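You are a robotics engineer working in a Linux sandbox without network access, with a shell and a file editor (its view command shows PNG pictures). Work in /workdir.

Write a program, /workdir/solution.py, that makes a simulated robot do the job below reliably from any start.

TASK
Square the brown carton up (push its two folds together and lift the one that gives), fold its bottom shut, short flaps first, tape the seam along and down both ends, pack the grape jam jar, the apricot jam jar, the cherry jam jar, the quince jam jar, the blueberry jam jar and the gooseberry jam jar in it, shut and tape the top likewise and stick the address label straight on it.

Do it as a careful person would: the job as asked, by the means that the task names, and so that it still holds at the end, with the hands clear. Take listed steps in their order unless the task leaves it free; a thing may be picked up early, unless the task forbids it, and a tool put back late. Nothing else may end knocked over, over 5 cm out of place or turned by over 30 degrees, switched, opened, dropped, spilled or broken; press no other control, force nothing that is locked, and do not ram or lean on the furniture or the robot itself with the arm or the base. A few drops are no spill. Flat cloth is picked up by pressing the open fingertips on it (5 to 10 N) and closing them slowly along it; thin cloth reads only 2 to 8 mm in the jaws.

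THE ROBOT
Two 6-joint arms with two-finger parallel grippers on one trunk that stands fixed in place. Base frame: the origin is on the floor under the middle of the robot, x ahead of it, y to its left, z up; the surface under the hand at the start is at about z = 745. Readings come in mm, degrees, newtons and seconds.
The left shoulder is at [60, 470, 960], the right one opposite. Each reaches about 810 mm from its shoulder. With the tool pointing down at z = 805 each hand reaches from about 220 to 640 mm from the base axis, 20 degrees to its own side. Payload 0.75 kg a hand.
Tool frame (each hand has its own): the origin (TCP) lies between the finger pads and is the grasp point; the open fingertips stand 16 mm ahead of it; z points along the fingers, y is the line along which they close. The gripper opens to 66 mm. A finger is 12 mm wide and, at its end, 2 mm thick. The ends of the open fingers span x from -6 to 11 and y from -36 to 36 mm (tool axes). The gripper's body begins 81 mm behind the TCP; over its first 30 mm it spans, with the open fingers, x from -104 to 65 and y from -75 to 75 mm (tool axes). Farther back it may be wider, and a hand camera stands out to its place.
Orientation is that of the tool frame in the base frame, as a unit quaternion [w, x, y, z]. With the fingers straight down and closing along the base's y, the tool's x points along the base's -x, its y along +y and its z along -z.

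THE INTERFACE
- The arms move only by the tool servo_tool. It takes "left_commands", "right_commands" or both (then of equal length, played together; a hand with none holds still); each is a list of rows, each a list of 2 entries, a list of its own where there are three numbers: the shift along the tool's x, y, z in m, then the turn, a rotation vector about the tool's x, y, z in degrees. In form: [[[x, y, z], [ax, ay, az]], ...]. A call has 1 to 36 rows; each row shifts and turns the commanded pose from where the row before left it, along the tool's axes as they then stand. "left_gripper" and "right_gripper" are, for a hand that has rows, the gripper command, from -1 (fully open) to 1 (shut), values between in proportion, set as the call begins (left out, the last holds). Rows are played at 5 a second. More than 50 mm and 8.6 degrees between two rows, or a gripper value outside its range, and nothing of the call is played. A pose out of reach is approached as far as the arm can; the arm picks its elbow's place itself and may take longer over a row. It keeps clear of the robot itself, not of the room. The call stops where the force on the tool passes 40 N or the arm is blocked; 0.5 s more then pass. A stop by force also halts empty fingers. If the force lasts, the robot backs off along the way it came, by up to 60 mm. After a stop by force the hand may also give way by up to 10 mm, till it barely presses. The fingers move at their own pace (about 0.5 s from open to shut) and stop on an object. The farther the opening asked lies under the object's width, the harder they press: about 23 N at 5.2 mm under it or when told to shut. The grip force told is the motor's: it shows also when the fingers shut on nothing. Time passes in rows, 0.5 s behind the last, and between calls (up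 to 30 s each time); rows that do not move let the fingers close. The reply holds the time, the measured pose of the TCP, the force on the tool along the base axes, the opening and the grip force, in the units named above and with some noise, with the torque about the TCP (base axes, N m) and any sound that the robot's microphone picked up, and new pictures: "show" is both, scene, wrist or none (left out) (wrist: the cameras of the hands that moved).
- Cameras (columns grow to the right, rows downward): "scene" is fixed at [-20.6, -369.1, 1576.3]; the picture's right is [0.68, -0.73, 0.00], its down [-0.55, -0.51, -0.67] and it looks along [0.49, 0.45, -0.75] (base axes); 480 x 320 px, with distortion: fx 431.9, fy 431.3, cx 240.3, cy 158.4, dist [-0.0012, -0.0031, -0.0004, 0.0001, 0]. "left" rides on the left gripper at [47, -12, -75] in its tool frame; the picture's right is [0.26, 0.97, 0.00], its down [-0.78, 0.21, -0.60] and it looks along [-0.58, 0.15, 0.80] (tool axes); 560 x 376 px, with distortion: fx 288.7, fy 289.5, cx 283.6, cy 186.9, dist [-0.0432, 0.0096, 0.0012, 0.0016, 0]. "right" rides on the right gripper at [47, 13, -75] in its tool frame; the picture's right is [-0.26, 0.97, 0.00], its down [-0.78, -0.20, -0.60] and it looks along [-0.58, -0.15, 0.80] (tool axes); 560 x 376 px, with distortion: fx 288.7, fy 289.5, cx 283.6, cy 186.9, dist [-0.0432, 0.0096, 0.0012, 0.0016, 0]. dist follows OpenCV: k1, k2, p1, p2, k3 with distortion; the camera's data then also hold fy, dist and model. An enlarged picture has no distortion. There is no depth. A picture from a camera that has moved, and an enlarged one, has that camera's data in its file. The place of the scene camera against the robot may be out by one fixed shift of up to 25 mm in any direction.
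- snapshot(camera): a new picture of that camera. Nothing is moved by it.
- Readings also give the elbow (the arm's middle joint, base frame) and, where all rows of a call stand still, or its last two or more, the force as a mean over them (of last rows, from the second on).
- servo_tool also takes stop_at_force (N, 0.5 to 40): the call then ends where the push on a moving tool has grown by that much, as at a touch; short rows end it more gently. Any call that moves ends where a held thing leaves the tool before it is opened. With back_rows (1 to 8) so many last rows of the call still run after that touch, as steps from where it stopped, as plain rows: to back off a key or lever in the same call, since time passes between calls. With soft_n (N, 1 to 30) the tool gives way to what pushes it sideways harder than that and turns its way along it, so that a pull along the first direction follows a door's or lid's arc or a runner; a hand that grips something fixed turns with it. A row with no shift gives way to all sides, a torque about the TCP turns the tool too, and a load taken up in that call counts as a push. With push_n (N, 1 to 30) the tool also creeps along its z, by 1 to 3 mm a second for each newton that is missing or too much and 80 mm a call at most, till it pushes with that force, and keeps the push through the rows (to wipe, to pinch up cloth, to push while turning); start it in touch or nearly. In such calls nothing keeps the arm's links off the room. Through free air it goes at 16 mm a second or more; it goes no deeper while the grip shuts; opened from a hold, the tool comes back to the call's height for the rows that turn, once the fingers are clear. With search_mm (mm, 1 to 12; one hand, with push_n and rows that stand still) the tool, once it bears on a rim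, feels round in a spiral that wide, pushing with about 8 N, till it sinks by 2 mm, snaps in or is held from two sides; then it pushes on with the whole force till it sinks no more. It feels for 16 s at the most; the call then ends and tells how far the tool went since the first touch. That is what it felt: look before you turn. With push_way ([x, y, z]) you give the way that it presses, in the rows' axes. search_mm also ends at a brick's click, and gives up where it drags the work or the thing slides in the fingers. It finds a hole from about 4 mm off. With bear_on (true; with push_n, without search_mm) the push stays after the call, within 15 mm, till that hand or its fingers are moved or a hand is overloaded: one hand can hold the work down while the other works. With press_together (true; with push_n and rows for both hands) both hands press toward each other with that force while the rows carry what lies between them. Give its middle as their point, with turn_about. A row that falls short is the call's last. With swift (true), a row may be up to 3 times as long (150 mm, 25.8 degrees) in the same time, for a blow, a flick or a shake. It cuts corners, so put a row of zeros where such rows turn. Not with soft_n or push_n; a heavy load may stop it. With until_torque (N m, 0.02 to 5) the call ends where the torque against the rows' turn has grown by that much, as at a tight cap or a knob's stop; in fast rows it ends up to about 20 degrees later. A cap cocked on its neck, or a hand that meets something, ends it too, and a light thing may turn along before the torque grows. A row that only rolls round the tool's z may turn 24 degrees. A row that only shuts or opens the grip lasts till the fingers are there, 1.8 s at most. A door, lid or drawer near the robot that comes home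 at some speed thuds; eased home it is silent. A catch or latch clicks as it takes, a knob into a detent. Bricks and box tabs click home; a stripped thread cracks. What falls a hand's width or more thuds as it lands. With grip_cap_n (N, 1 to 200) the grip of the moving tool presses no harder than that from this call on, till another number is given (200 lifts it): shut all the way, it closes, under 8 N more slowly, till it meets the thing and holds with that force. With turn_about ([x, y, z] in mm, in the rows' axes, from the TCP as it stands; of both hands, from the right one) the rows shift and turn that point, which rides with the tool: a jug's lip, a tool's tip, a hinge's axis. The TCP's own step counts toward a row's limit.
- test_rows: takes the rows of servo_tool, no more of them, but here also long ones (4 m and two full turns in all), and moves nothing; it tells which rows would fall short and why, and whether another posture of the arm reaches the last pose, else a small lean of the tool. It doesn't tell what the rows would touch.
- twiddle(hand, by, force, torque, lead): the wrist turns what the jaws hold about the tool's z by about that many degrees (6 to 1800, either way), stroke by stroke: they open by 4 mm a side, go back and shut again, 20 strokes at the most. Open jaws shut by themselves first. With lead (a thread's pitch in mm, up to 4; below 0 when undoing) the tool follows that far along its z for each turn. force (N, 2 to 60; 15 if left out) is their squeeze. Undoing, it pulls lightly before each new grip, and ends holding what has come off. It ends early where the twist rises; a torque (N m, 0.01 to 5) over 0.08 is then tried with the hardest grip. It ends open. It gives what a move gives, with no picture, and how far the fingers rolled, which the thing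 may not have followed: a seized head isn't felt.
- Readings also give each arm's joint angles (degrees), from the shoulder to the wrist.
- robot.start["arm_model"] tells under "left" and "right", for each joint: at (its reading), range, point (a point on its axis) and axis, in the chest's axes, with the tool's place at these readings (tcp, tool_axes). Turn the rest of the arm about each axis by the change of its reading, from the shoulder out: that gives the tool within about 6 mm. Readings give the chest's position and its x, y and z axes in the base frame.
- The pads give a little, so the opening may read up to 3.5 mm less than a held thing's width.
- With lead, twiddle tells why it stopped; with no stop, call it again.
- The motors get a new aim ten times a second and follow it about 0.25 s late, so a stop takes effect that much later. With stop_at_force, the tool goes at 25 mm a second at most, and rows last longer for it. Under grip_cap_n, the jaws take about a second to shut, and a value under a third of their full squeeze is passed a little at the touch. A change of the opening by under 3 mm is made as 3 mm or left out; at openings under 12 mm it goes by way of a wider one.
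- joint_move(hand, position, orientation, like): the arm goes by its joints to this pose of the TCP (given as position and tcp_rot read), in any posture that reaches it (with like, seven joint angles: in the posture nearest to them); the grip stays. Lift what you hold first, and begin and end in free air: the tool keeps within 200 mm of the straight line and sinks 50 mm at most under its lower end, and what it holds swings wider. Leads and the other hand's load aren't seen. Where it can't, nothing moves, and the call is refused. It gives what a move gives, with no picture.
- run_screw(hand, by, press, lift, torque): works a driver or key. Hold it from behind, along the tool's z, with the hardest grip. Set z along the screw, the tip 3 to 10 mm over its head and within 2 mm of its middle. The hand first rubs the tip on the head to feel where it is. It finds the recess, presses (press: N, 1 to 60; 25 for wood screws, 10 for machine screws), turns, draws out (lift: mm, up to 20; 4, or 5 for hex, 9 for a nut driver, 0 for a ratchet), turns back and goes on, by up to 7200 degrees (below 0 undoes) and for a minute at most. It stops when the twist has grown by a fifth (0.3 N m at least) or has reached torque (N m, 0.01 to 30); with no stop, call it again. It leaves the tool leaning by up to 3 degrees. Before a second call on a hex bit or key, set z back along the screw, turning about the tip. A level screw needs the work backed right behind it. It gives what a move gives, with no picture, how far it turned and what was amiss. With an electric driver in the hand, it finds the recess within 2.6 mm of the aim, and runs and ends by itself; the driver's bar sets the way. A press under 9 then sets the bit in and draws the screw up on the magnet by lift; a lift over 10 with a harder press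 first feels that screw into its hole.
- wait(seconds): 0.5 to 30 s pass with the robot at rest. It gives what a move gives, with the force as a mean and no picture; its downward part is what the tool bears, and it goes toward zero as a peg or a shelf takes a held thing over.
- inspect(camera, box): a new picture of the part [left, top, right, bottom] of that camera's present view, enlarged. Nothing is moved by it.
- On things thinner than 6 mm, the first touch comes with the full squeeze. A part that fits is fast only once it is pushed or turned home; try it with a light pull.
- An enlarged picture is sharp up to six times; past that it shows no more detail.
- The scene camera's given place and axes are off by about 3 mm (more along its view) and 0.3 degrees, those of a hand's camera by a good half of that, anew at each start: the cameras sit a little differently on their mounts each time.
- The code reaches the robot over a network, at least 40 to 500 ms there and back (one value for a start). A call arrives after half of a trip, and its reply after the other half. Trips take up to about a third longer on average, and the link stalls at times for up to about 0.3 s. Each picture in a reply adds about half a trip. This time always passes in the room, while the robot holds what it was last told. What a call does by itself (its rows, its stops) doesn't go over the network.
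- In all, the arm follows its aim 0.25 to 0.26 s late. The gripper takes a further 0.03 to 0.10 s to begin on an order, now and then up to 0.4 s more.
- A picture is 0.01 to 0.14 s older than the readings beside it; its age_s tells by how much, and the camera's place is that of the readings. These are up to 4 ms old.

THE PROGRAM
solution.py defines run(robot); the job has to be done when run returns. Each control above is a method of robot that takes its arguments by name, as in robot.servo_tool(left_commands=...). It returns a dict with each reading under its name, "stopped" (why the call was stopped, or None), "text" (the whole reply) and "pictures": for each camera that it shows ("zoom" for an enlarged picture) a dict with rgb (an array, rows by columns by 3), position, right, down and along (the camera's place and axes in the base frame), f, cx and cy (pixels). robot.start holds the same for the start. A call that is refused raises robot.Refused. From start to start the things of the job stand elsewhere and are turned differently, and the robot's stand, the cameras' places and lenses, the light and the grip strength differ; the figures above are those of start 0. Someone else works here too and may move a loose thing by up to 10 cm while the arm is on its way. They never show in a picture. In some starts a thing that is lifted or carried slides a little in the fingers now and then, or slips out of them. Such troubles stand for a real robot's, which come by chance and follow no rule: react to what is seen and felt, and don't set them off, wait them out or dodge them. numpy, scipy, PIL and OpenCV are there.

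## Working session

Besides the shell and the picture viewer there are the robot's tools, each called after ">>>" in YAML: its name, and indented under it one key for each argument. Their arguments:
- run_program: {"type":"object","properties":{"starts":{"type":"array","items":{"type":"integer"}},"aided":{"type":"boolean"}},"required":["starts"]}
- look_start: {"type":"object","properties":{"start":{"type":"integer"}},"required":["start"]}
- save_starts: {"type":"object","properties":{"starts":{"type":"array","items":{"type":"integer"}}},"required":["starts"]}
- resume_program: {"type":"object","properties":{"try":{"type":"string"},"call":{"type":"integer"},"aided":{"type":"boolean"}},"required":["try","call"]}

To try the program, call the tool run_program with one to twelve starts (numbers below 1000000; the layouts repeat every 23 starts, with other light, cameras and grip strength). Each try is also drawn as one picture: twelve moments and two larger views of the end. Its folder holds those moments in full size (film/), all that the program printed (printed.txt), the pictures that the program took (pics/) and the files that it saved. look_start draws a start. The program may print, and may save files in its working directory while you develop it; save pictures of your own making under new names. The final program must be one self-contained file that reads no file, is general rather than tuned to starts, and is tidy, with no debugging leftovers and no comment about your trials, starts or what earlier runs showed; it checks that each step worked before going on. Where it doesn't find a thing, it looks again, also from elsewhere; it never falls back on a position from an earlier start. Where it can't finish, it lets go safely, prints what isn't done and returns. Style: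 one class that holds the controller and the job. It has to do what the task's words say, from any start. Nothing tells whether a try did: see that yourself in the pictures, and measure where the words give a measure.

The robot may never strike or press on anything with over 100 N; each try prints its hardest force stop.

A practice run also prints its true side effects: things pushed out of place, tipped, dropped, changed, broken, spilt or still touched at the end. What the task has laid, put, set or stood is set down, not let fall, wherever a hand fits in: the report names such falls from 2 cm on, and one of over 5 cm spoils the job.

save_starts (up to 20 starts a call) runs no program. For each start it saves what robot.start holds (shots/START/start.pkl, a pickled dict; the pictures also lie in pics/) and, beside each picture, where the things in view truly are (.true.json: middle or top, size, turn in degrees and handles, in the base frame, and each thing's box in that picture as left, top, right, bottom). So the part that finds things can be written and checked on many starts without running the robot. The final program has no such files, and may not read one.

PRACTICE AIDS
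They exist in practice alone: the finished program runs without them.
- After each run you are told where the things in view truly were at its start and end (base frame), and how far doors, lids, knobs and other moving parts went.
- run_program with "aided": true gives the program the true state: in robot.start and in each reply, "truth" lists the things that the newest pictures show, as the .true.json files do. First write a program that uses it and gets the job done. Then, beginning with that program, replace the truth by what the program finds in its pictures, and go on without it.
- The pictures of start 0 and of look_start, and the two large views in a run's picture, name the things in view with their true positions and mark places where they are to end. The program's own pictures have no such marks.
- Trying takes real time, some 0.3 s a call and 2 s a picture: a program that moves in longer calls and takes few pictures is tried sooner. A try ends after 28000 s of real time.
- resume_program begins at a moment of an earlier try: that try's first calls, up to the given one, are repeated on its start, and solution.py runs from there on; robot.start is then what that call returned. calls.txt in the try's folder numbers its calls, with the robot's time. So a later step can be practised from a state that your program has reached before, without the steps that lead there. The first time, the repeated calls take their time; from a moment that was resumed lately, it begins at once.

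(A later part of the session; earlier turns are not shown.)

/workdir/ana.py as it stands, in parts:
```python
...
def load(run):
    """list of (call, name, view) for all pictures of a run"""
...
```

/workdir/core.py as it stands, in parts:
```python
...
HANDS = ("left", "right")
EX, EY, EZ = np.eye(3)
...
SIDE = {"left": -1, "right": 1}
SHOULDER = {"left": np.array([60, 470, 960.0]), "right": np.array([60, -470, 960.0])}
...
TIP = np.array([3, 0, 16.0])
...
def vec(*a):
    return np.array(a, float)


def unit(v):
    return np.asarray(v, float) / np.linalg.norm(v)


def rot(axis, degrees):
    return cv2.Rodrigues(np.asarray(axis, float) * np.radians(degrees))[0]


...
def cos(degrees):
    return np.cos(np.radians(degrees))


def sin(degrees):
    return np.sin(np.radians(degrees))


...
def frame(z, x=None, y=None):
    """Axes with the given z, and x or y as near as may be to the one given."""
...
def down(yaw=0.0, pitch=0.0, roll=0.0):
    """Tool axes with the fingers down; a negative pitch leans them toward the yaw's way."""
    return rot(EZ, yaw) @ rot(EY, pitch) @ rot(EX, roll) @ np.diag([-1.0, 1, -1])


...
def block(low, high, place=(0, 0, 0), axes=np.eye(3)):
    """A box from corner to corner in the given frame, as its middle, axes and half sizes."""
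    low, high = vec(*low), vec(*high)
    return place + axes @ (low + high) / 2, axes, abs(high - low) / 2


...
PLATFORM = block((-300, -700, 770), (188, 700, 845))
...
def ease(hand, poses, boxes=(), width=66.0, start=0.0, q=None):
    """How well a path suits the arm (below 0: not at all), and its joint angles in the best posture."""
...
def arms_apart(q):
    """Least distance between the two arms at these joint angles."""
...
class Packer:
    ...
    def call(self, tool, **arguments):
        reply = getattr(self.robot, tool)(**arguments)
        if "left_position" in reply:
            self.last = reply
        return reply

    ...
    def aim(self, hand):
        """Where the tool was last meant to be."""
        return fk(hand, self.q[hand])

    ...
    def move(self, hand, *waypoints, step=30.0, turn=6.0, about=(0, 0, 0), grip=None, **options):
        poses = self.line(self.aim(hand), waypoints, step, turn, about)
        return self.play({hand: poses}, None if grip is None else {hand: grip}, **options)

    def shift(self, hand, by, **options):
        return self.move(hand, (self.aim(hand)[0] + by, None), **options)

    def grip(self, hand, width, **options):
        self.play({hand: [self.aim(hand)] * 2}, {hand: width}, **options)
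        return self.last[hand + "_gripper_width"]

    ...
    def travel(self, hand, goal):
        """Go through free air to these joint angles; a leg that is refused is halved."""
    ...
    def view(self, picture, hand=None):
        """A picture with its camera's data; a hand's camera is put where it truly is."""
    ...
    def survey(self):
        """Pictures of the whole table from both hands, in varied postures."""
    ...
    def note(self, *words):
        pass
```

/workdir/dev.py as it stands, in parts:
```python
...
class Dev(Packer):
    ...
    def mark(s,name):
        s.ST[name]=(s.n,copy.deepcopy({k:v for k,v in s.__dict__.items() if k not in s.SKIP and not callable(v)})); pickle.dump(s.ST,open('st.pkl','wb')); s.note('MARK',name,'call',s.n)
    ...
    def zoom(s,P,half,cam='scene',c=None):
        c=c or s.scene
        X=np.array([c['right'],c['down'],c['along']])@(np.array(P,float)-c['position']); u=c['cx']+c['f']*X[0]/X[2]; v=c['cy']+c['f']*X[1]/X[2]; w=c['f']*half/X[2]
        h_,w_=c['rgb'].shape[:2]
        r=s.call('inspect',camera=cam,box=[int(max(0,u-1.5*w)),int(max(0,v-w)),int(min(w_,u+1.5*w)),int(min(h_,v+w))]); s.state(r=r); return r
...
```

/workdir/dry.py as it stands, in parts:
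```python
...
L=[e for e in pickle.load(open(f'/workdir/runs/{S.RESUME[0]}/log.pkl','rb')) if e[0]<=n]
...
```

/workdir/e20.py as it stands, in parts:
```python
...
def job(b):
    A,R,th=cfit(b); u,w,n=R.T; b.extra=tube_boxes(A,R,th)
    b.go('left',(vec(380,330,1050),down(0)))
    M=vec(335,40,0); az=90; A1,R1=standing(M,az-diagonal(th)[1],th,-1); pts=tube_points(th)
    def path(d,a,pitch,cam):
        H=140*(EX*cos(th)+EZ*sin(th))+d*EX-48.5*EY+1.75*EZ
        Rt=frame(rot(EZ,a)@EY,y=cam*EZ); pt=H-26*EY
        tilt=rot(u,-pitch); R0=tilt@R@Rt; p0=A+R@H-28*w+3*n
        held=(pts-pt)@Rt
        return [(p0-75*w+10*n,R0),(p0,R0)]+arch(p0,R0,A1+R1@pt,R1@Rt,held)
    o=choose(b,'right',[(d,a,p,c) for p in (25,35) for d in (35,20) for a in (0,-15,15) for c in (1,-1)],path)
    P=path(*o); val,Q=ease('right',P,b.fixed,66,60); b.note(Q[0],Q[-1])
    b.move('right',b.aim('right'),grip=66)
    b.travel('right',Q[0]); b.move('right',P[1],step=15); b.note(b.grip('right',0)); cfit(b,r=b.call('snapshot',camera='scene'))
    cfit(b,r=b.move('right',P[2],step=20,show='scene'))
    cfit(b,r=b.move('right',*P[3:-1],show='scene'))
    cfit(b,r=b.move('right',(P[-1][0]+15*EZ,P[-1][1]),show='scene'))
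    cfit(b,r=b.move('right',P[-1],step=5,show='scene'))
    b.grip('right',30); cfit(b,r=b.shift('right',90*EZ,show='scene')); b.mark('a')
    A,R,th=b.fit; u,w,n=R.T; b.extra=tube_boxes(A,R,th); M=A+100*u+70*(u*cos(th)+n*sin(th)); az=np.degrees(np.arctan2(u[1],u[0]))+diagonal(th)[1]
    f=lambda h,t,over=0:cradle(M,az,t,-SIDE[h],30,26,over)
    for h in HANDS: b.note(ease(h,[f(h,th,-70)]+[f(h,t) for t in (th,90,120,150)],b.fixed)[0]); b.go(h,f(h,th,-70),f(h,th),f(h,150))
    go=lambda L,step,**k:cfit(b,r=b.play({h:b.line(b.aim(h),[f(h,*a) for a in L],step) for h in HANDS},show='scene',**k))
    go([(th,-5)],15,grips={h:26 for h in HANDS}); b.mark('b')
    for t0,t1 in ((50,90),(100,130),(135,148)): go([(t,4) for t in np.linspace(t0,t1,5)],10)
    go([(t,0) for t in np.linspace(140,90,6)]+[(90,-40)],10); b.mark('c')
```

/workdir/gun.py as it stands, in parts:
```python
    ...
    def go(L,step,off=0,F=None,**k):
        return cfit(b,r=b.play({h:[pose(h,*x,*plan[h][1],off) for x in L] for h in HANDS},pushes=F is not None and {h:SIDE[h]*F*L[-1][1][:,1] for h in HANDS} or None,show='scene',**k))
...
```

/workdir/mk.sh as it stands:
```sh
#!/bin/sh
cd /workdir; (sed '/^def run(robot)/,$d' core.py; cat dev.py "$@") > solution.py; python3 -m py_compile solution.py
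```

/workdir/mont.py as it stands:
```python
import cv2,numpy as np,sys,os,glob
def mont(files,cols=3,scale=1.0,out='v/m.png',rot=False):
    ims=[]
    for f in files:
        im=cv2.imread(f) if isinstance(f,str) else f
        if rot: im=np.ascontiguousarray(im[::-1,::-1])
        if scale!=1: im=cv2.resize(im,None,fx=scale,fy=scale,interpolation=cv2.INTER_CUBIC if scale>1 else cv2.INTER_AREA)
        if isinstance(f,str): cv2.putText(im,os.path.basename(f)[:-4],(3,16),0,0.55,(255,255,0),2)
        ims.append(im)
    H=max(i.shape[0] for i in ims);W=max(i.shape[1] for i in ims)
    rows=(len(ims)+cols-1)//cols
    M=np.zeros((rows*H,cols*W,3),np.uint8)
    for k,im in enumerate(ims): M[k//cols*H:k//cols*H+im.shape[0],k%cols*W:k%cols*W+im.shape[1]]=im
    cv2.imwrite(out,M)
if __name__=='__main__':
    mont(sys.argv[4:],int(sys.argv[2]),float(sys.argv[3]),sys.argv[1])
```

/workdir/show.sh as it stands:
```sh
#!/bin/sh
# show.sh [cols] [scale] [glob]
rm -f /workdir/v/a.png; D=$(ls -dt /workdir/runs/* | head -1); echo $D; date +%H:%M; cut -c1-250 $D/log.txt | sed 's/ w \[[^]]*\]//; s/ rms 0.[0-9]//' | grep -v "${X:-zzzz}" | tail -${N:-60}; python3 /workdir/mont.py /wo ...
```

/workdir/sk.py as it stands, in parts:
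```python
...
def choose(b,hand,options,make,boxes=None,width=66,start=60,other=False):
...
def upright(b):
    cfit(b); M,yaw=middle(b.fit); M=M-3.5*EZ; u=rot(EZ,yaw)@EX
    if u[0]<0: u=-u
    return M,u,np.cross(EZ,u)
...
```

View /workdir/v/a.png

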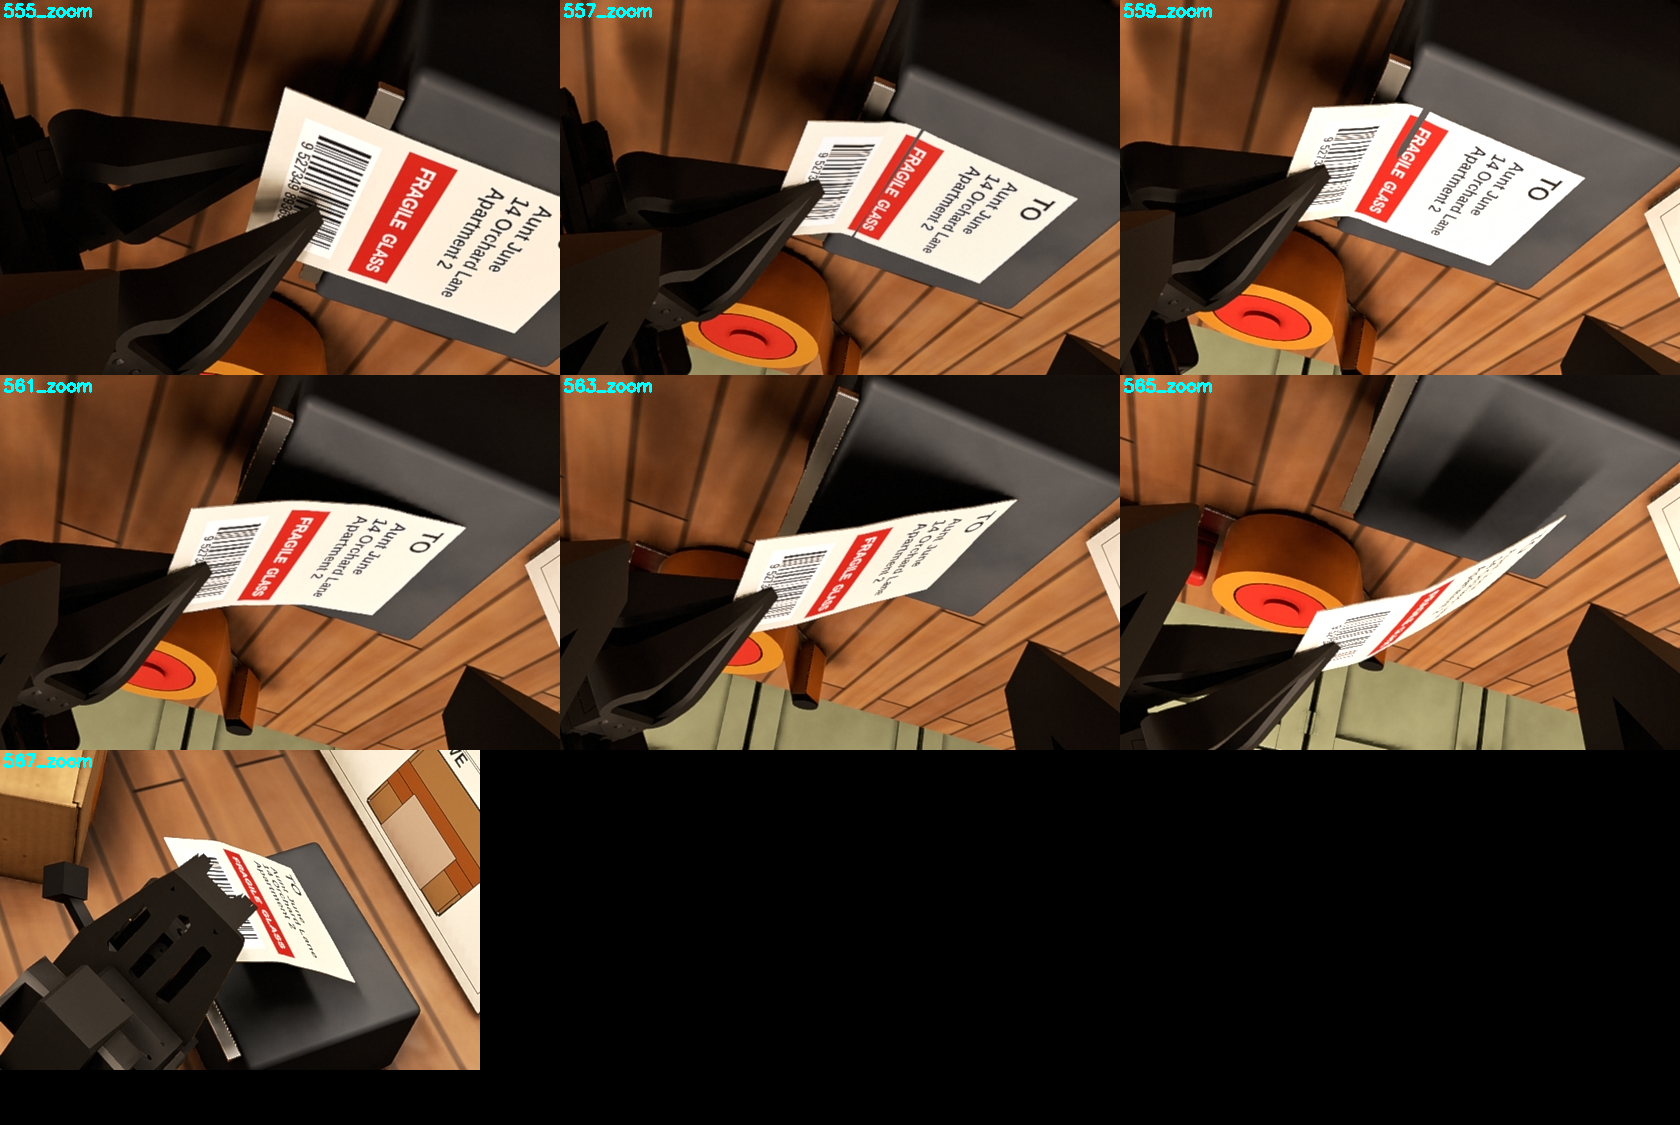

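```bash
cd /workdir && cat > e48.py <<'E'
RESUME=('092_start4','b')
def job(b):
    M,u,v=upright(b); T=M+52*EZ; a=rot(EZ,3)@EX; R0=rot(EZ,np.degrees(np.arctan2(u[1],u[0]))-3)@b.aim('right')[1]; V=-25
    def f(d,z,more=0): R=rot(v,more)@R0; return T+d*u+V*v+z*EZ-R@TIP,R
    def g(d,z,cam,lean=20,side=0): R=rot(u,-side)@frame(-u*sin(lean)-EZ*cos(lean),y=cam*v); return T+d*u+V*v+z*EZ-R@TIP+6*sin(lean)*EZ,R
    def look(): 
        b.zoom(T+V*v+20*EZ,90); L=b.T.get('address label'); b.note('   label',((vec(*L['centre'])-T)@np.c_[u,v,EZ]).round(),L['yaw'],L['tilt'],L['foot_top_z'])
    o=choose(b,'left',[(c,l) for l in (20,10,0) for c in (1,-1)],lambda *o:[g(d,z,*o) for d,z in ((45,60),(45,0),(-50,0))],width=36)
    b.go('left',g(75,110,*o),g(45,0,*o),g(-50,0,*o))
    b.move('right',f(-18,110),f(-18,80)); look()
    for d,z in ((-18,62),(-27,50),(-36,36),(-41,24)): b.move('right',f(d,z,5),step=5); look()
    b.mark('a'); b.move('left',g(45,12,*o),grip=36); b.move('left',g(45,-1,*o),step=4,pushes={'left':-8*EZ}); look()
    b.move('left',g(10,-1,*o),step=8); b.note(arms_apart(b.q)); b.mark('b'); b.grip('right',14); look()
    b.move('right',f(-55,22,5),step=4); look(); b.move('right',f(-85,35,5),step=6); look(); b.shift('right',60*EZ-80*EY)
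    b.move('left',g(-50,-1,*o),step=8); look(); b.shift('left',100*EZ+50*v,pushes={'left':0*EZ}); look(); b.mark('c')
E
./mk.sh sk.py gun.py e48.py && python3 dry.py | tail -c 900
```

```text
         ~~~~~^^^
  File "/workdir/solution.py", line 945, in job
RuntimeError: the left hand can't reach its place

choose left 12.0 (1, 0) ; 
```

```bash
cd /workdir && python3 - <<'E'
s=open('e48.py').read()
s=s.replace("R=rot(u,-side)@frame(-u*sin(lean)-EZ*cos(lean),y=cam*v); return T+d*u+V*v+z*EZ-R@TIP+6*sin(lean)*EZ,R","R=frame(-v*sin(30)-EZ*cos(30)-u*sin(lean),y=cam*v); return T+d*u+V*v+z*EZ-R@TIP+2*EZ,R")
s=s.replace("for l in (20,10,0)","for l in (0,10)").replace("grip=36","grip=0").replace("g(75,110,*o)","g(50,90,*o)").replace("((45,60),","((50,90),")
open('e48.py','w').write(s)
E
./mk.sh sk.py gun.py e48.py && python3 dry.py | cut -c1-400
```

```text
dry ok
choose left 12.0 (1, 0) ;    label [ 208. -144.   39.] -89.0 42 [846.0, 919.0] ;    label [ 208. -144.   39.] -89.0 42 [846.0, 919.0] ;    label [ 208. -144.   39.] -89.0 42 [846.0, 919.0] ;    label [ 208. -144.   39.] -89.0 42 [846.0, 919.0] ;    label [ 208. -144.   39.] -89.0 42 [846.0, 919.0] ;    label [ 208. -144.   39.] -89.0 42 [846.0, 919.0] ; 12.511679805553882 ;    label [ 208. -144.  
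```

>>> resume_program:
  try: "092_start4"
  call: 498
  aided: true

```text
start 4: the program ran to its end; ended at 1142 s after 27 calls; force stops 0; side effects: none; picture: runs/093_start4/film.png
truly, at the start (base frame, mm): grape jam jar middle [544.0, 383.0, 783.0], turned 126.0 degrees; brown carton inside top [317.0, -5.0, 818.0], turned 0.0 degrees; apricot jam jar middle [503.0, 463.0, 783.0], turned 104.0 degrees; cherry jam jar middle [467.0, 342.0, 783.0], turned 138.0 degrees; quince jam jar middle [425.0, 422.0, 783.0], turned 113.0 degrees; blueberry jam jar middle [389.0, 301.0, 783.0], turned 118.0 degrees; gooseberry jam jar middle [347.0, 381.0, 783.0], turned 130.0 degrees; address label middle [443.0, -176.0, 820.0], turned -87.0 degrees; brown carton left wall middle [286.0, 37.0, 753.0], turned to 2.0 degrees (shut 90.0, open 0.0); brown carton left bottom flap middle [287.0, -43.0, 753.0], turned to 0.0 degrees (shut 90.0, open 0.0); brown carton left top flap middle [286.0, 116.0, 753.0], turned to 0.0 degrees (shut 90.0, open 0.0); brown carton front bottom flap middle [317.0, -47.0, 747.0], turned to 0.0 degrees (shut 90.0, open 0.0); brown carton front top flap middle [316.0, 121.0, 747.0], turned to 0.0 degrees (shut 90.0, open 0.0); brown carton back wall middle [456.0, 38.0, 756.0], turned to 178.0 degrees (shut 90.0, open 0.0); brown carton back bottom flap middle [457.0, -46.0, 756.0], turned to 0.0 degrees (shut 90.0, open 0.0); brown carton back top flap middle [456.0, 121.0, 756.0], turned to 0.0 degrees (shut 90.0, open 0.0)
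truly, at the end (base frame, mm): brown carton middle [366.0, 109.0, 795.0], turned -29.0 degrees; cherry jam jar middle [487.0, 351.0, 783.0], turned 148.0 degrees; address label middle [308.0, 30.0, 845.0], turned -119.0 degrees; brown carton left top flap middle [270.0, 78.0, 839.0], turned to 89.8 degrees (shut 90.0, open 0.0); brown carton front top flap middle [349.0, 77.0, 843.0], turned to 90.2 degrees (shut 90.0, open 0.0); brown carton back top flap middle [308.0, 17.0, 843.0], turned to 90.2 degrees (shut 90.0, open 0.0); brown carton back wall middle [291.0, -14.0, 795.0], turned to 87.5 degrees (shut 90.0, open 0.0); brown carton right top flap middle [387.0, 17.0, 839.0], turned to 89.8 degrees (shut 90.0, open 0.0); brown carton left wall middle [239.0, 96.0, 795.0], turned to 92.5 degrees (shut 90.0, open 0.0); brown carton left bottom flap middle [270.0, 78.0, 750.0], turned to 89.7 degrees (shut 90.0, open 0.0); brown carton right wall middle [418.0, -2.0, 795.0], turned to 92.5 degrees (shut 90.0, open 0.0); label feeder middle [469.0, -175.0, 782.0], turned -87.0 degrees; jam jar board middle [446.0, 382.0, 750.0], turned 118.0 degrees; jam parcel leaflet middle [691.0, -8.0, 878.0], turned -90.0 degrees
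truly, parts that move: brown carton left wall turns from 90 (shut) to 0 (open) degrees: 2 at the start, 2 to 92.5 on the way, 92.5 at the end; brown carton left bottom flap turns from 90 (shut) to 0 (open) degrees: 0 at the start, 0 to 89.7 on the way, 89.7 at the end; brown carton left top flap turns from 90 (shut) to 0 (open) degrees: 0 at the start, 0 to 89.9 on the way, 89.8 at the end; brown carton front bottom flap turns from 90 (shut) to 0 (open) degrees: 0 at the start, 0 to 0 on the way, 0 at the end; brown carton front top flap turns from 90 (shut) to 0 (open) degrees: 0 at the start, 0 to 90.3 on the way, 90.2 at the end; brown carton back wall turns from 90 (shut) to 0 (open) degrees: 178 at the start, 87.5 to 178 on the way, 87.5 at the end; brown carton back bottom flap turns from 90 (shut) to 0 (open) degrees: 0 at the start, 0 to 90 on the way, 90 at the end; brown carton back top flap turns from 90 (shut) to 0 (open) degrees: 0 at the start, 0 to 90.2 on the way, 90.2 at the end
```

```bash
cd /workdir && X=STATE N=50 K=12 ./show.sh 4 0.85
```

```text
/workdir/runs/093_start4
16:16
   FIT A [277.6 154.6 794.7] u [-28.6  -0. ] th 92.5 kb=90 kt=90 ft=90 lt=90 rt=90 
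choose left 12.0 (1, 0)
500 swing t1101 |l [365 6 951] e[-2.7 -0.7 2.1] r1 F[-7 9 -3] w66
501 play t1105 |r [286 31 927] e[-0.5 0.5 -2.8] r0 F[1 -7 -1] w0
   label [ 12. -24.  50.] -120.0 42 [857.0, 929.0]
503 play t1108 |r [287 31 910] e[-0.5 0.8 -2 ] r0 F[0 3 -2] w0
   label [ 15. -23.  36.] -119.0 39 [845.0, 914.0]
505 play t1110 |r [280 34 900] e[0.8 -0.2 -0.3] r0 F[0 -2 0] w0
   label [ 10. -24.  31.] -120.0 31 [845.0, 903.0]
507 play t1113 |r [271 38 886] e[-0.5 0 0.1] r0 F[-1 0 -1] w0
   label [  3. -25.  24.] -120.0 22 [845.0, 889.0]
509 play t1116 |r [268 40 874] e[0.5 -0.5 -0.3] r0 F[-1 5 0] w0
   label [  1. -24.  18.] -120.0 14 [845.0, 877.0]
MARK a call 510
511 play t1119 |l [364 9 871] e[0.6 0.1 0.2] r0 F[1 1 0] w0
512 play t1121 |l [362 12 854] e[-1.1 3.1 -3.8] r1 F[-7 8 1] w0
   label [  1. -24.  18.] -120.0 15 [845.0, 877.0]
514 play t1124 |l [341 29 858] e[8.5 3.5 -0.4] r1 F[2 -1 2] w0
12.511679805554166
MARK b call 514
515 play t1126 |r [265 42 873] e[-2.3 1.2 -0.9] r0 F[0 1 -1] w14
   label [ -6. -25.  15.] -119.0 6 [845.0, 872.0]
517 play t1129 |r [255 49 873] e[0.5 1 0.4] r0 F[-2 2 0] w14
   label [ -8. -25.  12.] -119.0 6 [845.0, 865.0]
519 play t1132 |r [230 63 887] e[1.2 0.8 1.3] r0 F[0 -3 0] w14
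   label [-10. -24.   2.] -119.0 0 [845.0, 845.0]
521 play t1135 |r [229 -16 944] e[0.3 2.1 -1.5] r0 F[1 7 -3] w14
522 play t1138 |l [286 57 856] e[6.5 2.2 -2.5] r1 F[6 -5 2] w0
   label [-11. -25.   2.] -119.0 0 [845.0, 845.0]
524 play t1141 |l [304 99 958] e[0.6 0.4 0 ] r0 F[1 -2 -2] w0
   label [-11. -25.   2.] -119.0 0 [845.0, 845.0]
MARK c call 525
```

View /workdir/v/a.png

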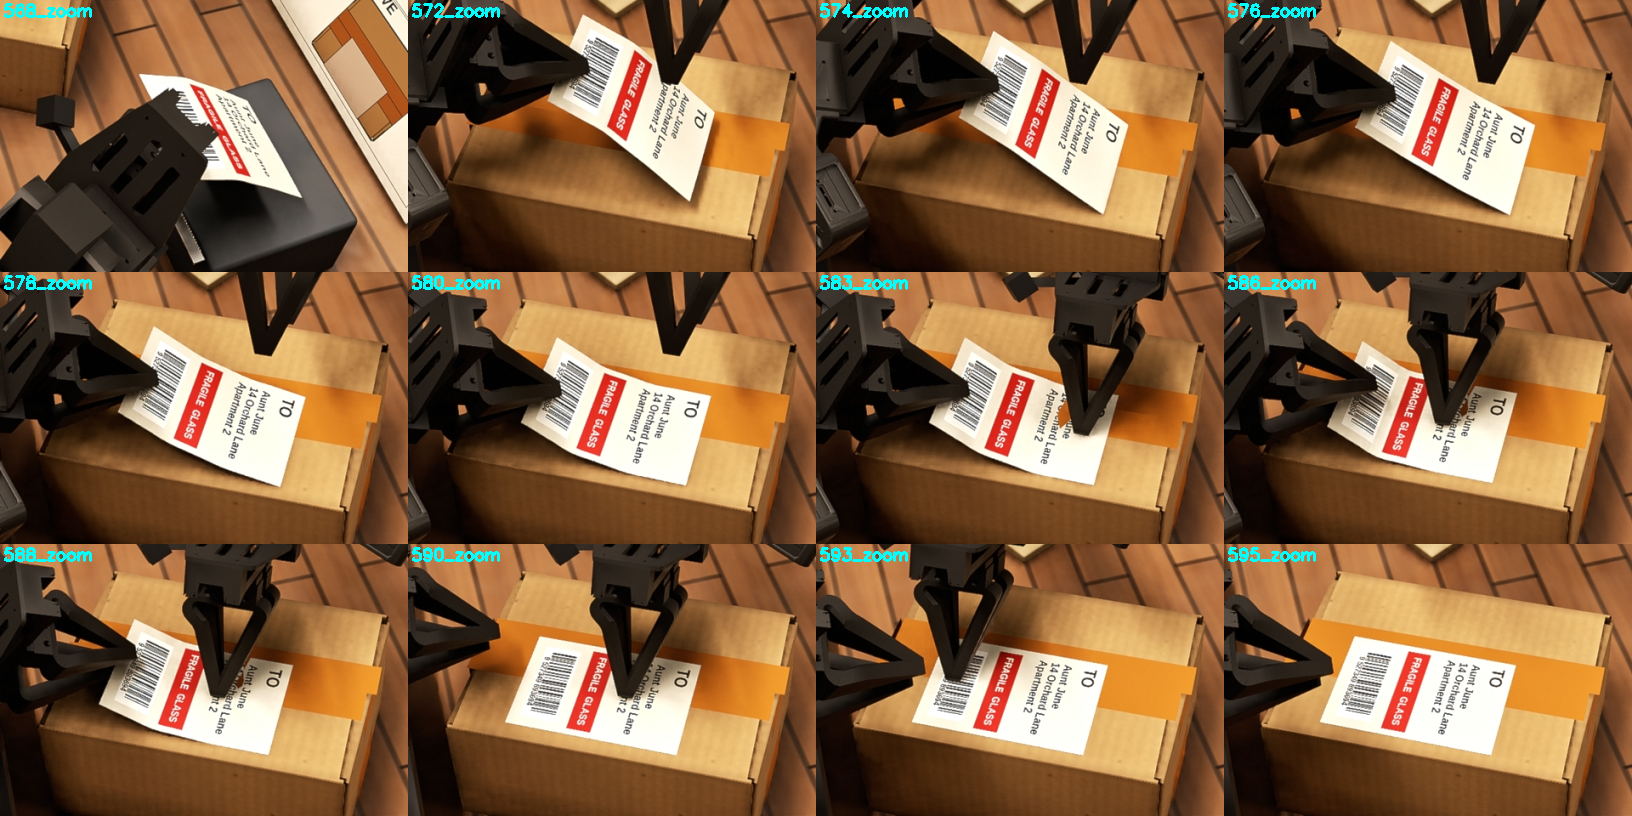

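```bash
cd /workdir
ls runs/*/views.pkl; cat mont.py savecal.py; python3 mont.py v/a.png 6 0.55 $(for s in $(seq 0 22); do echo shots/$s/pics/000_scene.png; done); nproc; free -g
```

```text
runs/008_start13/views.pkl
runs/008_start19/views.pkl
runs/008_start4/views.pkl
import cv2,numpy as np,sys,os,glob
def mont(files,cols=3,scale=1.0,out='v/m.png',rot=False):
    ims=[]
    for f in files:
        im=cv2.imread(f) if isinstance(f,str) else f
        if rot: im=np.ascontiguousarray(im[::-1,::-1])
        if scale!=1: im=cv2.resize(im,None,fx=scale,fy=scale,interpolation=cv2.INTER_CUBIC if scale>1 else cv2.INTER_AREA)
        if isinstance(f,str): cv2.putText(im,os.path.basename(f)[:-4],(3,16),0,0.55,(255,255,0),2)
        ims.append(im)
    H=max(i.shape[0] for i in ims);W=max(i.shape[1] for i in ims)
    rows=(len(ims)+cols-1)//cols
    M=np.zeros((rows*H,cols*W,3),np.uint8)
    for k,im in enumerate(ims): M[k//cols*H:k//cols*H+im.shape[0],k%cols*W:k%cols*W+im.shape[1]]=im
    cv2.imwrite(out,M)
if __name__=='__main__':
    mont(sys.argv[4:],int(sys.argv[2]),float(sys.argv[3]),sys.argv[1])
import pickle,glob,numpy as np,os
C=pickle.load(open('cal.pkl','rb')) if os.path.exists('cal.pkl') else {}
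for f in sorted(glob.glob('runs/*/views.pkl')):
    v,o,m,T=pickle.load(open(f,'rb'))[:4]; C[int(f.split('start')[1].split('/')[0])]=[np.r_[o[h],m[h]] for h in('left','right')]
pickle.dump(C,open('cal.pkl','wb')); print(sorted(C))
2
               total        used        free      shared  buff/cache   available
Mem:               3           0           3           0           0           3
Swap:              0           0           0
```

View /workdir/v/a.png

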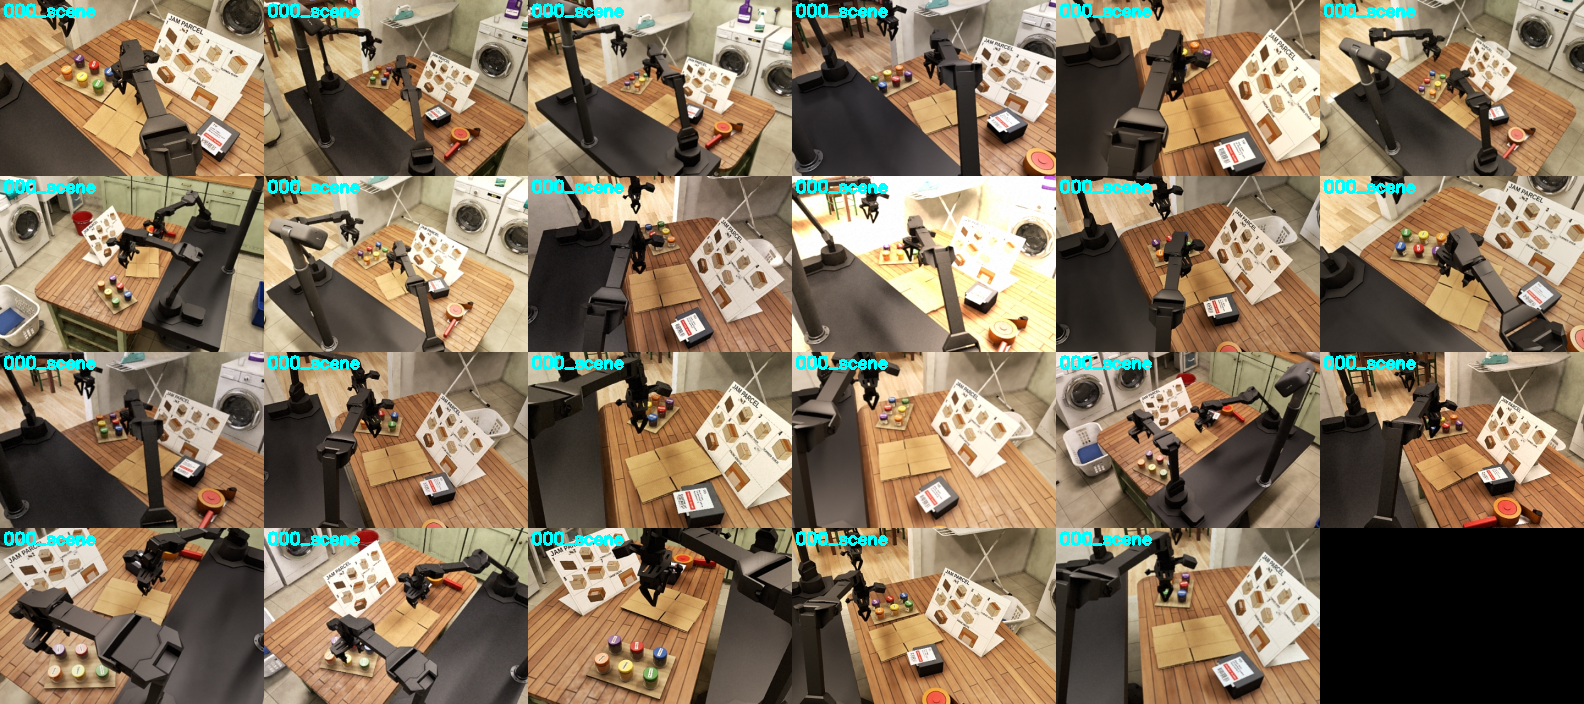

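```bash
cd /workdir && python3 mont.py v/a.png 8 0.36 $(for s in $(seq 0 22); do echo shots/$s/pics/000_left.png shots/$s/pics/000_right.png; done); python3 -c "
import json
for s in (0,4,9,13):
    for c in ('left','scene'):
        j=json.load(open(f'shots/{s}/pics/000_{c}.json')); print(s,c,{k:j[k] for k in j if k in('f','fy','cx','cy','dist','position')})
"
```

```text
0 left {'position': [281.8, 300.7, 1150.0], 'f': 288.7, 'cx': 283.6, 'cy': 186.9, 'fy': 289.5, 'dist': [-0.0432, 0.0096, 0.0012, 0.0016, 0]}
0 scene {'position': [-20.6, -369.1, 1576.3], 'f': 431.9, 'cx': 240.3, 'cy': 158.4, 'fy': 431.3, 'dist': [-0.0012, -0.0031, -0.0004, 0.0001, 0]}
4 left {'position': [274.3, 465.3, 1080.7], 'f': 288.7, 'cx': 283.6, 'cy': 186.9, 'fy': 289.5, 'dist': [-0.0432, 0.0096, 0.0012, 0.0016, 0]}
4 scene {'position': [206.2, -473.2, 1490.9], 'f': 391.2, 'cx': 240.3, 'cy': 158.4, 'fy': 390.6, 'dist': [-0.0012, -0.0031, -0.0004, 0.0001, 0]}
9 left {'position': [229.5, 382.1, 1129.9], 'f': 288.7, 'cx': 283.6, 'cy': 186.9, 'fy': 289.5, 'dist': [-0.0432, 0.0096, 0.0012, 0.0016, 0]}
9 scene {'position': [-289.2, -725.6, 1548.7], 'f': 431.9, 'cx': 240.3, 'cy': 158.4, 'fy': 431.3, 'dist': [-0.0012, -0.0031, -0.0004, 0.0001, 0]}
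13 left {'position': [326.7, 176.9, 1089.7], 'f': 288.7, 'cx': 283.6, 'cy': 186.9, 'fy': 289.5, 'dist': [-0.0432, 0.0096, 0.0012, 0.0016, 0]}
13 scene {'position': [122.1, -852.0, 1772.0], 'f': 431.9, 'cx': 240.3, 'cy': 158.4, 'fy': 431.3, 'dist': [-0.0012, -0.0031, -0.0004, 0.0001, 0]}
```

View /workdir/v/a.png

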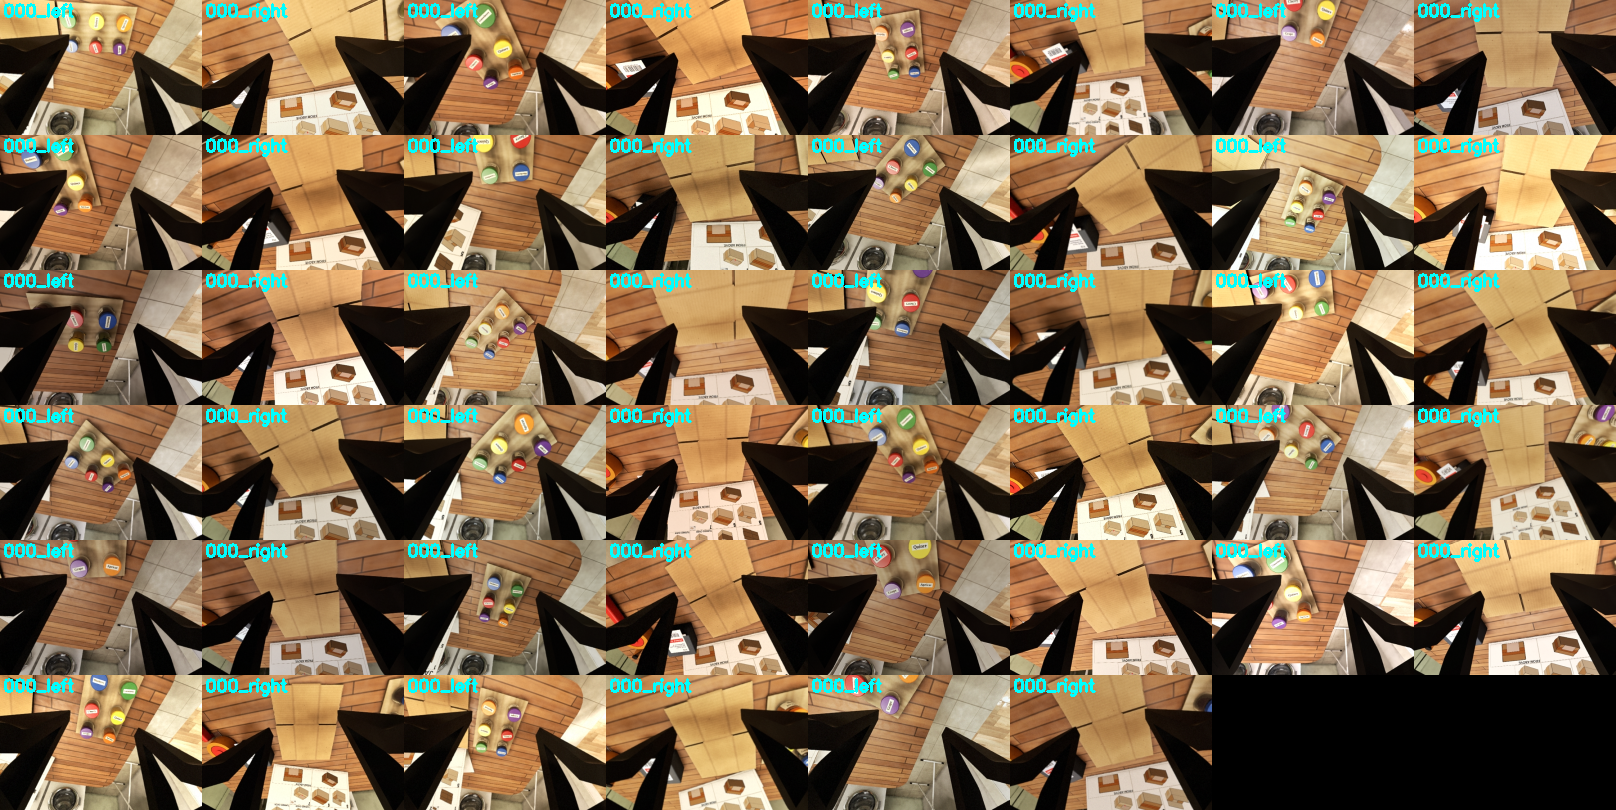

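```bash
cd /workdir && cat > e50.py <<'E'
def job(b):
    b.fixed=[PLATFORM,block((0,-900,700),(900,900,880)),block((0,-320,0),(20,320,400),vec(590,0,745),rot(EY,20))]; b.extra=[]
    views=b.survey(); rs=np.random.default_rng(1); b.note(len(views))
    park=lambda h:(vec(300,-SIDE[h]*480,1060),down(0))
    for h in HANDS: b.go(h,park(h))
    b.call('snapshot',camera='scene')
    for h in HANDS:
        S=[]
        while len(S)<16:
            P=vec(rs.uniform(280,480),-SIDE[h]*rs.uniform(-150,350),745); d=unit(vec(*rs.normal(0,0.45,2),-1)+0.25*unit(P-SHOULDER[h]))
            R=frame(d,x=rs.normal(size=3))@rot(EY,20); C=P-d*rs.uniform(250,380); p=C-R@vec(47,0,-75)
            val,Q=ease(h,[(p,R)],b.fixed)
            if val>12: S.append(Q[0])
        while S:
            q=S.pop(int(np.argmin([abs(x-b.q[h]).sum() for x in S])))
            try: b.travel(h,q)
            except RuntimeError as e: b.note(e); continue
            r=b.call('snapshot',camera=h); views.append(b.view(r['pictures'][h],h)); views[-1]['truth']=r.get('truth'); views[-1]['age']=r['pictures'][h].get('age_s')
        b.go(h,park(h))
    pickle.dump((views,b.offset,b.mount,b.T),open('views.pkl','wb'))
E
./mk.sh sk.py gun.py e50.py
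```

```text
(no output)
```

>>> run_program:
  starts: [4,9]
  aided: true

```text
start 4: the program ran to its end; ended at 142 s after 81 calls; force stops 0; side effects: none; picture: runs/094_start4/film.png
truly, at the start (base frame, mm): grape jam jar middle [544.0, 383.0, 783.0], turned 126.0 degrees; brown carton inside top [317.0, -5.0, 818.0], turned 0.0 degrees; apricot jam jar middle [503.0, 463.0, 783.0], turned 104.0 degrees; cherry jam jar middle [467.0, 342.0, 783.0], turned 138.0 degrees; quince jam jar middle [425.0, 422.0, 783.0], turned 113.0 degrees; blueberry jam jar middle [389.0, 301.0, 783.0], turned 118.0 degrees; gooseberry jam jar middle [347.0, 381.0, 783.0], turned 130.0 degrees; address label middle [443.0, -176.0, 820.0], turned -87.0 degrees; brown carton left wall middle [286.0, 37.0, 753.0], turned to 2.0 degrees (shut 90.0, open 0.0); brown carton left bottom flap middle [287.0, -43.0, 753.0], turned to 0.0 degrees (shut 90.0, open 0.0); brown carton left top flap middle [286.0, 116.0, 753.0], turned to 0.0 degrees (shut 90.0, open 0.0); brown carton front bottom flap middle [317.0, -47.0, 747.0], turned to 0.0 degrees (shut 90.0, open 0.0); brown carton front top flap middle [316.0, 121.0, 747.0], turned to 0.0 degrees (shut 90.0, open 0.0); brown carton back wall middle [456.0, 38.0, 756.0], turned to 178.0 degrees (shut 90.0, open 0.0); brown carton back bottom flap middle [457.0, -46.0, 756.0], turned to 0.0 degrees (shut 90.0, open 0.0); brown carton back top flap middle [456.0, 121.0, 756.0], turned to 0.0 degrees (shut 90.0, open 0.0)
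truly, at the end (base frame, mm): grape jam jar middle [544.0, 383.0, 783.0], turned 126.0 degrees; brown carton inside top [317.0, -5.0, 818.0], turned 0.0 degrees; apricot jam jar middle [503.0, 463.0, 783.0], turned 104.0 degrees; cherry jam jar middle [467.0, 342.0, 783.0], turned 138.0 degrees; quince jam jar middle [425.0, 422.0, 783.0], turned 113.0 degrees; blueberry jam jar middle [389.0, 301.0, 783.0], turned 118.0 degrees; gooseberry jam jar middle [347.0, 381.0, 783.0], turned 130.0 degrees; address label middle [443.0, -176.0, 820.0], turned -87.0 degrees; red tape gun middle [363.0, -420.0, 774.0], turned -7.0 degrees; jam jar board middle [446.0, 382.0, 750.0], turned 118.0 degrees; label feeder middle [469.0, -175.0, 782.0], turned -87.0 degrees
truly, parts that move: brown carton left wall turns from 90 (shut) to 0 (open) degrees: 2 at the start, 2 to 2 on the way, 2 at the end; brown carton left bottom flap turns from 90 (shut) to 0 (open) degrees: 0 at the start, 0 to 0 on the way, 0 at the end; brown carton left top flap turns from 90 (shut) to 0 (open) degrees: 0 at the start, 0 to 0 on the way, 0 at the end; brown carton front bottom flap turns from 90 (shut) to 0 (open) degrees: 0 at the start, 0 to 0 on the way, 0 at the end; brown carton front top flap turns from 90 (shut) to 0 (open) degrees: 0 at the start, 0 to 0 on the way, 0 at the end; brown carton back wall turns from 90 (shut) to 0 (open) degrees: 178 at the start, 178 to 178 on the way, 178 at the end; brown carton back bottom flap turns from 90 (shut) to 0 (open) degrees: 0 at the start, 0 to 0 on the way, 0 at the end; brown carton back top flap turns from 90 (shut) to 0 (open) degrees: 0 at the start, 0 to 0 on the way, 0 at the end

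start 9: the program ran to its end; ended at 130 s after 81 calls; force stops 0; side effects: none; picture: runs/094_start9/film.png
truly, at the start (base frame, mm): brown carton middle [343.0, 113.0, 747.0], turned -94.0 degrees; grape jam jar middle [406.0, 480.0, 783.0], turned -117.0 degrees; brown carton inside top [301.0, 116.0, 818.0], turned -94.0 degrees; apricot jam jar middle [355.0, 406.0, 783.0], turned -139.0 degrees; cherry jam jar middle [479.0, 430.0, 783.0], turned -105.0 degrees; quince jam jar middle [427.0, 356.0, 783.0], turned -130.0 degrees; blueberry jam jar middle [551.0, 379.0, 783.0], turned -125.0 degrees; gooseberry jam jar middle [499.0, 306.0, 783.0], turned -113.0 degrees; address label middle [457.0, -231.0, 820.0], turned -81.0 degrees; brown carton back bottom flap middle [249.0, -20.0, 756.0], turned to 0.0 degrees (shut 90.0, open 0.0); brown carton back wall middle [333.0, -26.0, 756.0], turned to 178.0 degrees (shut 90.0, open 0.0); brown carton front bottom flap middle [259.0, 119.0, 747.0], turned to 0.0 degrees (shut 90.0, open 0.0); brown carton left bottom flap middle [266.0, 149.0, 753.0], turned to 0.0 degrees (shut 90.0, open 0.0); brown carton left wall middle [345.0, 143.0, 753.0], turned to 2.0 degrees (shut 90.0, open 0.0); brown carton back top flap middle [416.0, -33.0, 756.0], turned to 0.0 degrees (shut 90.0, open 0.0); brown carton front top flap middle [427.0, 107.0, 747.0], turned to 0.0 degrees (shut 90.0, open 0.0)
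truly, at the end (base frame, mm): brown carton middle [343.0, 113.0, 747.0], turned -94.0 degrees; grape jam jar middle [406.0, 480.0, 783.0], turned -117.0 degrees; brown carton inside top [301.0, 116.0, 818.0], turned -94.0 degrees; apricot jam jar middle [355.0, 406.0, 783.0], turned -139.0 degrees; cherry jam jar middle [479.0, 430.0, 783.0], turned -105.0 degrees; quince jam jar middle [427.0, 356.0, 783.0], turned -130.0 degrees; blueberry jam jar middle [551.0, 379.0, 783.0], turned -125.0 degrees; gooseberry jam jar middle [499.0, 306.0, 783.0], turned -113.0 degrees; address label middle [457.0, -231.0, 820.0], turned -81.0 degrees; red tape gun middle [355.0, -435.0, 774.0], turned 16.0 degrees; jam jar board middle [453.0, 393.0, 750.0], turned -125.0 degrees; label feeder middle [483.0, -227.0, 782.0], turned -81.0 degrees
truly, parts that move: brown carton back bottom flap turns from 90 (shut) to 0 (open) degrees: 0 at the start, 0 to 0 on the way, 0 at the end; brown carton back wall turns from 90 (shut) to 0 (open) degrees: 178 at the start, 178 to 178 on the way, 178 at the end; brown carton front bottom flap turns from 90 (shut) to 0 (open) degrees: 0 at the start, 0 to 0 on the way, 0 at the end; brown carton left bottom flap turns from 90 (shut) to 0 (open) degrees: 0 at the start, 0 to 0 on the way, 0 at the end; brown carton left wall turns from 90 (shut) to 0 (open) degrees: 2 at the start, 2 to 2 on the way, 2 at the end; brown carton back top flap turns from 90 (shut) to 0 (open) degrees: 0 at the start, 0 to 0 on the way, 0 at the end; brown carton front top flap turns from 90 (shut) to 0 (open) degrees: 0 at the start, 0 to 0 on the way, 0 at the end; brown carton left top flap turns from 90 (shut) to 0 (open) degrees: 0 at the start, 0 to 0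 on the way, 0 at the end
```

```bash
cd /workdir; ls -dt runs/* | head -2; for d in $(ls -dt runs/* | head -2); do grep -v swing $d/log.txt | tail -5 | cut -c1-200; ls $d; done
```

```text
runs/094_start4
runs/094_start9
5 play t20 |l [400 262 1086] e[-0.3 1.9 5.9] r1 F[-3 3 -3] w66 |r [401 -264 1088] e[0.9 -4.4 7.8] r2 F[1 0 1] w66
6 play t24 |l [330 190 1055] e[-0.3 0.3 4.8] r1 F[-3 4 -3] w66 |r [330 -191 1059] e[-0.1 -1.4 8.9] r1 F[3 3 1] w66
7 play t27 |l [371 169 1016] e[1.1 -1 6.2] r1 F[1 -1 0] w66 |r [369 -169 1020] e[-0.7 0.7 10.2] r2 F[0 2 0] w66
8 play t31 |l [301 231 1096] e[0.9 0.8 5.7] r1 F[1 -1 -1] w66 |r [299 -234 1095] e[-1 -3.9 5.4] r2 F[-1 -2 -3] w66
18
calls.txt
film
film.png
log.pkl
log.txt
pics
printed.txt
solution.py
views.pkl
5 play t19 |l [400 259 1089] e[-0.3 -1.2 8.7] r1 F[-8 4 -6] w66 |r [399 -263 1089] e[-1.1 -3.2 8.5] r2 F[-5 -3 -4] w66
6 play t23 |l [331 189 1056] e[1.1 -0.7 6.1] r1 F[0 0 0] w66 |r [330 -191 1060] e[-0.5 -1.3 9.9] r2 F[2 2 0] w66
7 play t26 |l [373 170 1017] e[2.6 -0.4 7.1] r1 F[2 -3 1] w66 |r [370 -170 1020] e[-0.3 0.1 10.1] r2 F[-1 -2 -2] w66
8 play t30 |l [301 229 1096] e[0.7 -0.9 6.3] r1 F[1 -1 0] w66 |r [300 -231 1098] e[0.1 -0.7 8.3] r2 F[5 6 4] w66
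18
calls.txt
film
film.png
log.pkl
log.txt
pics
printed.txt
solution.py
views.pkl
```

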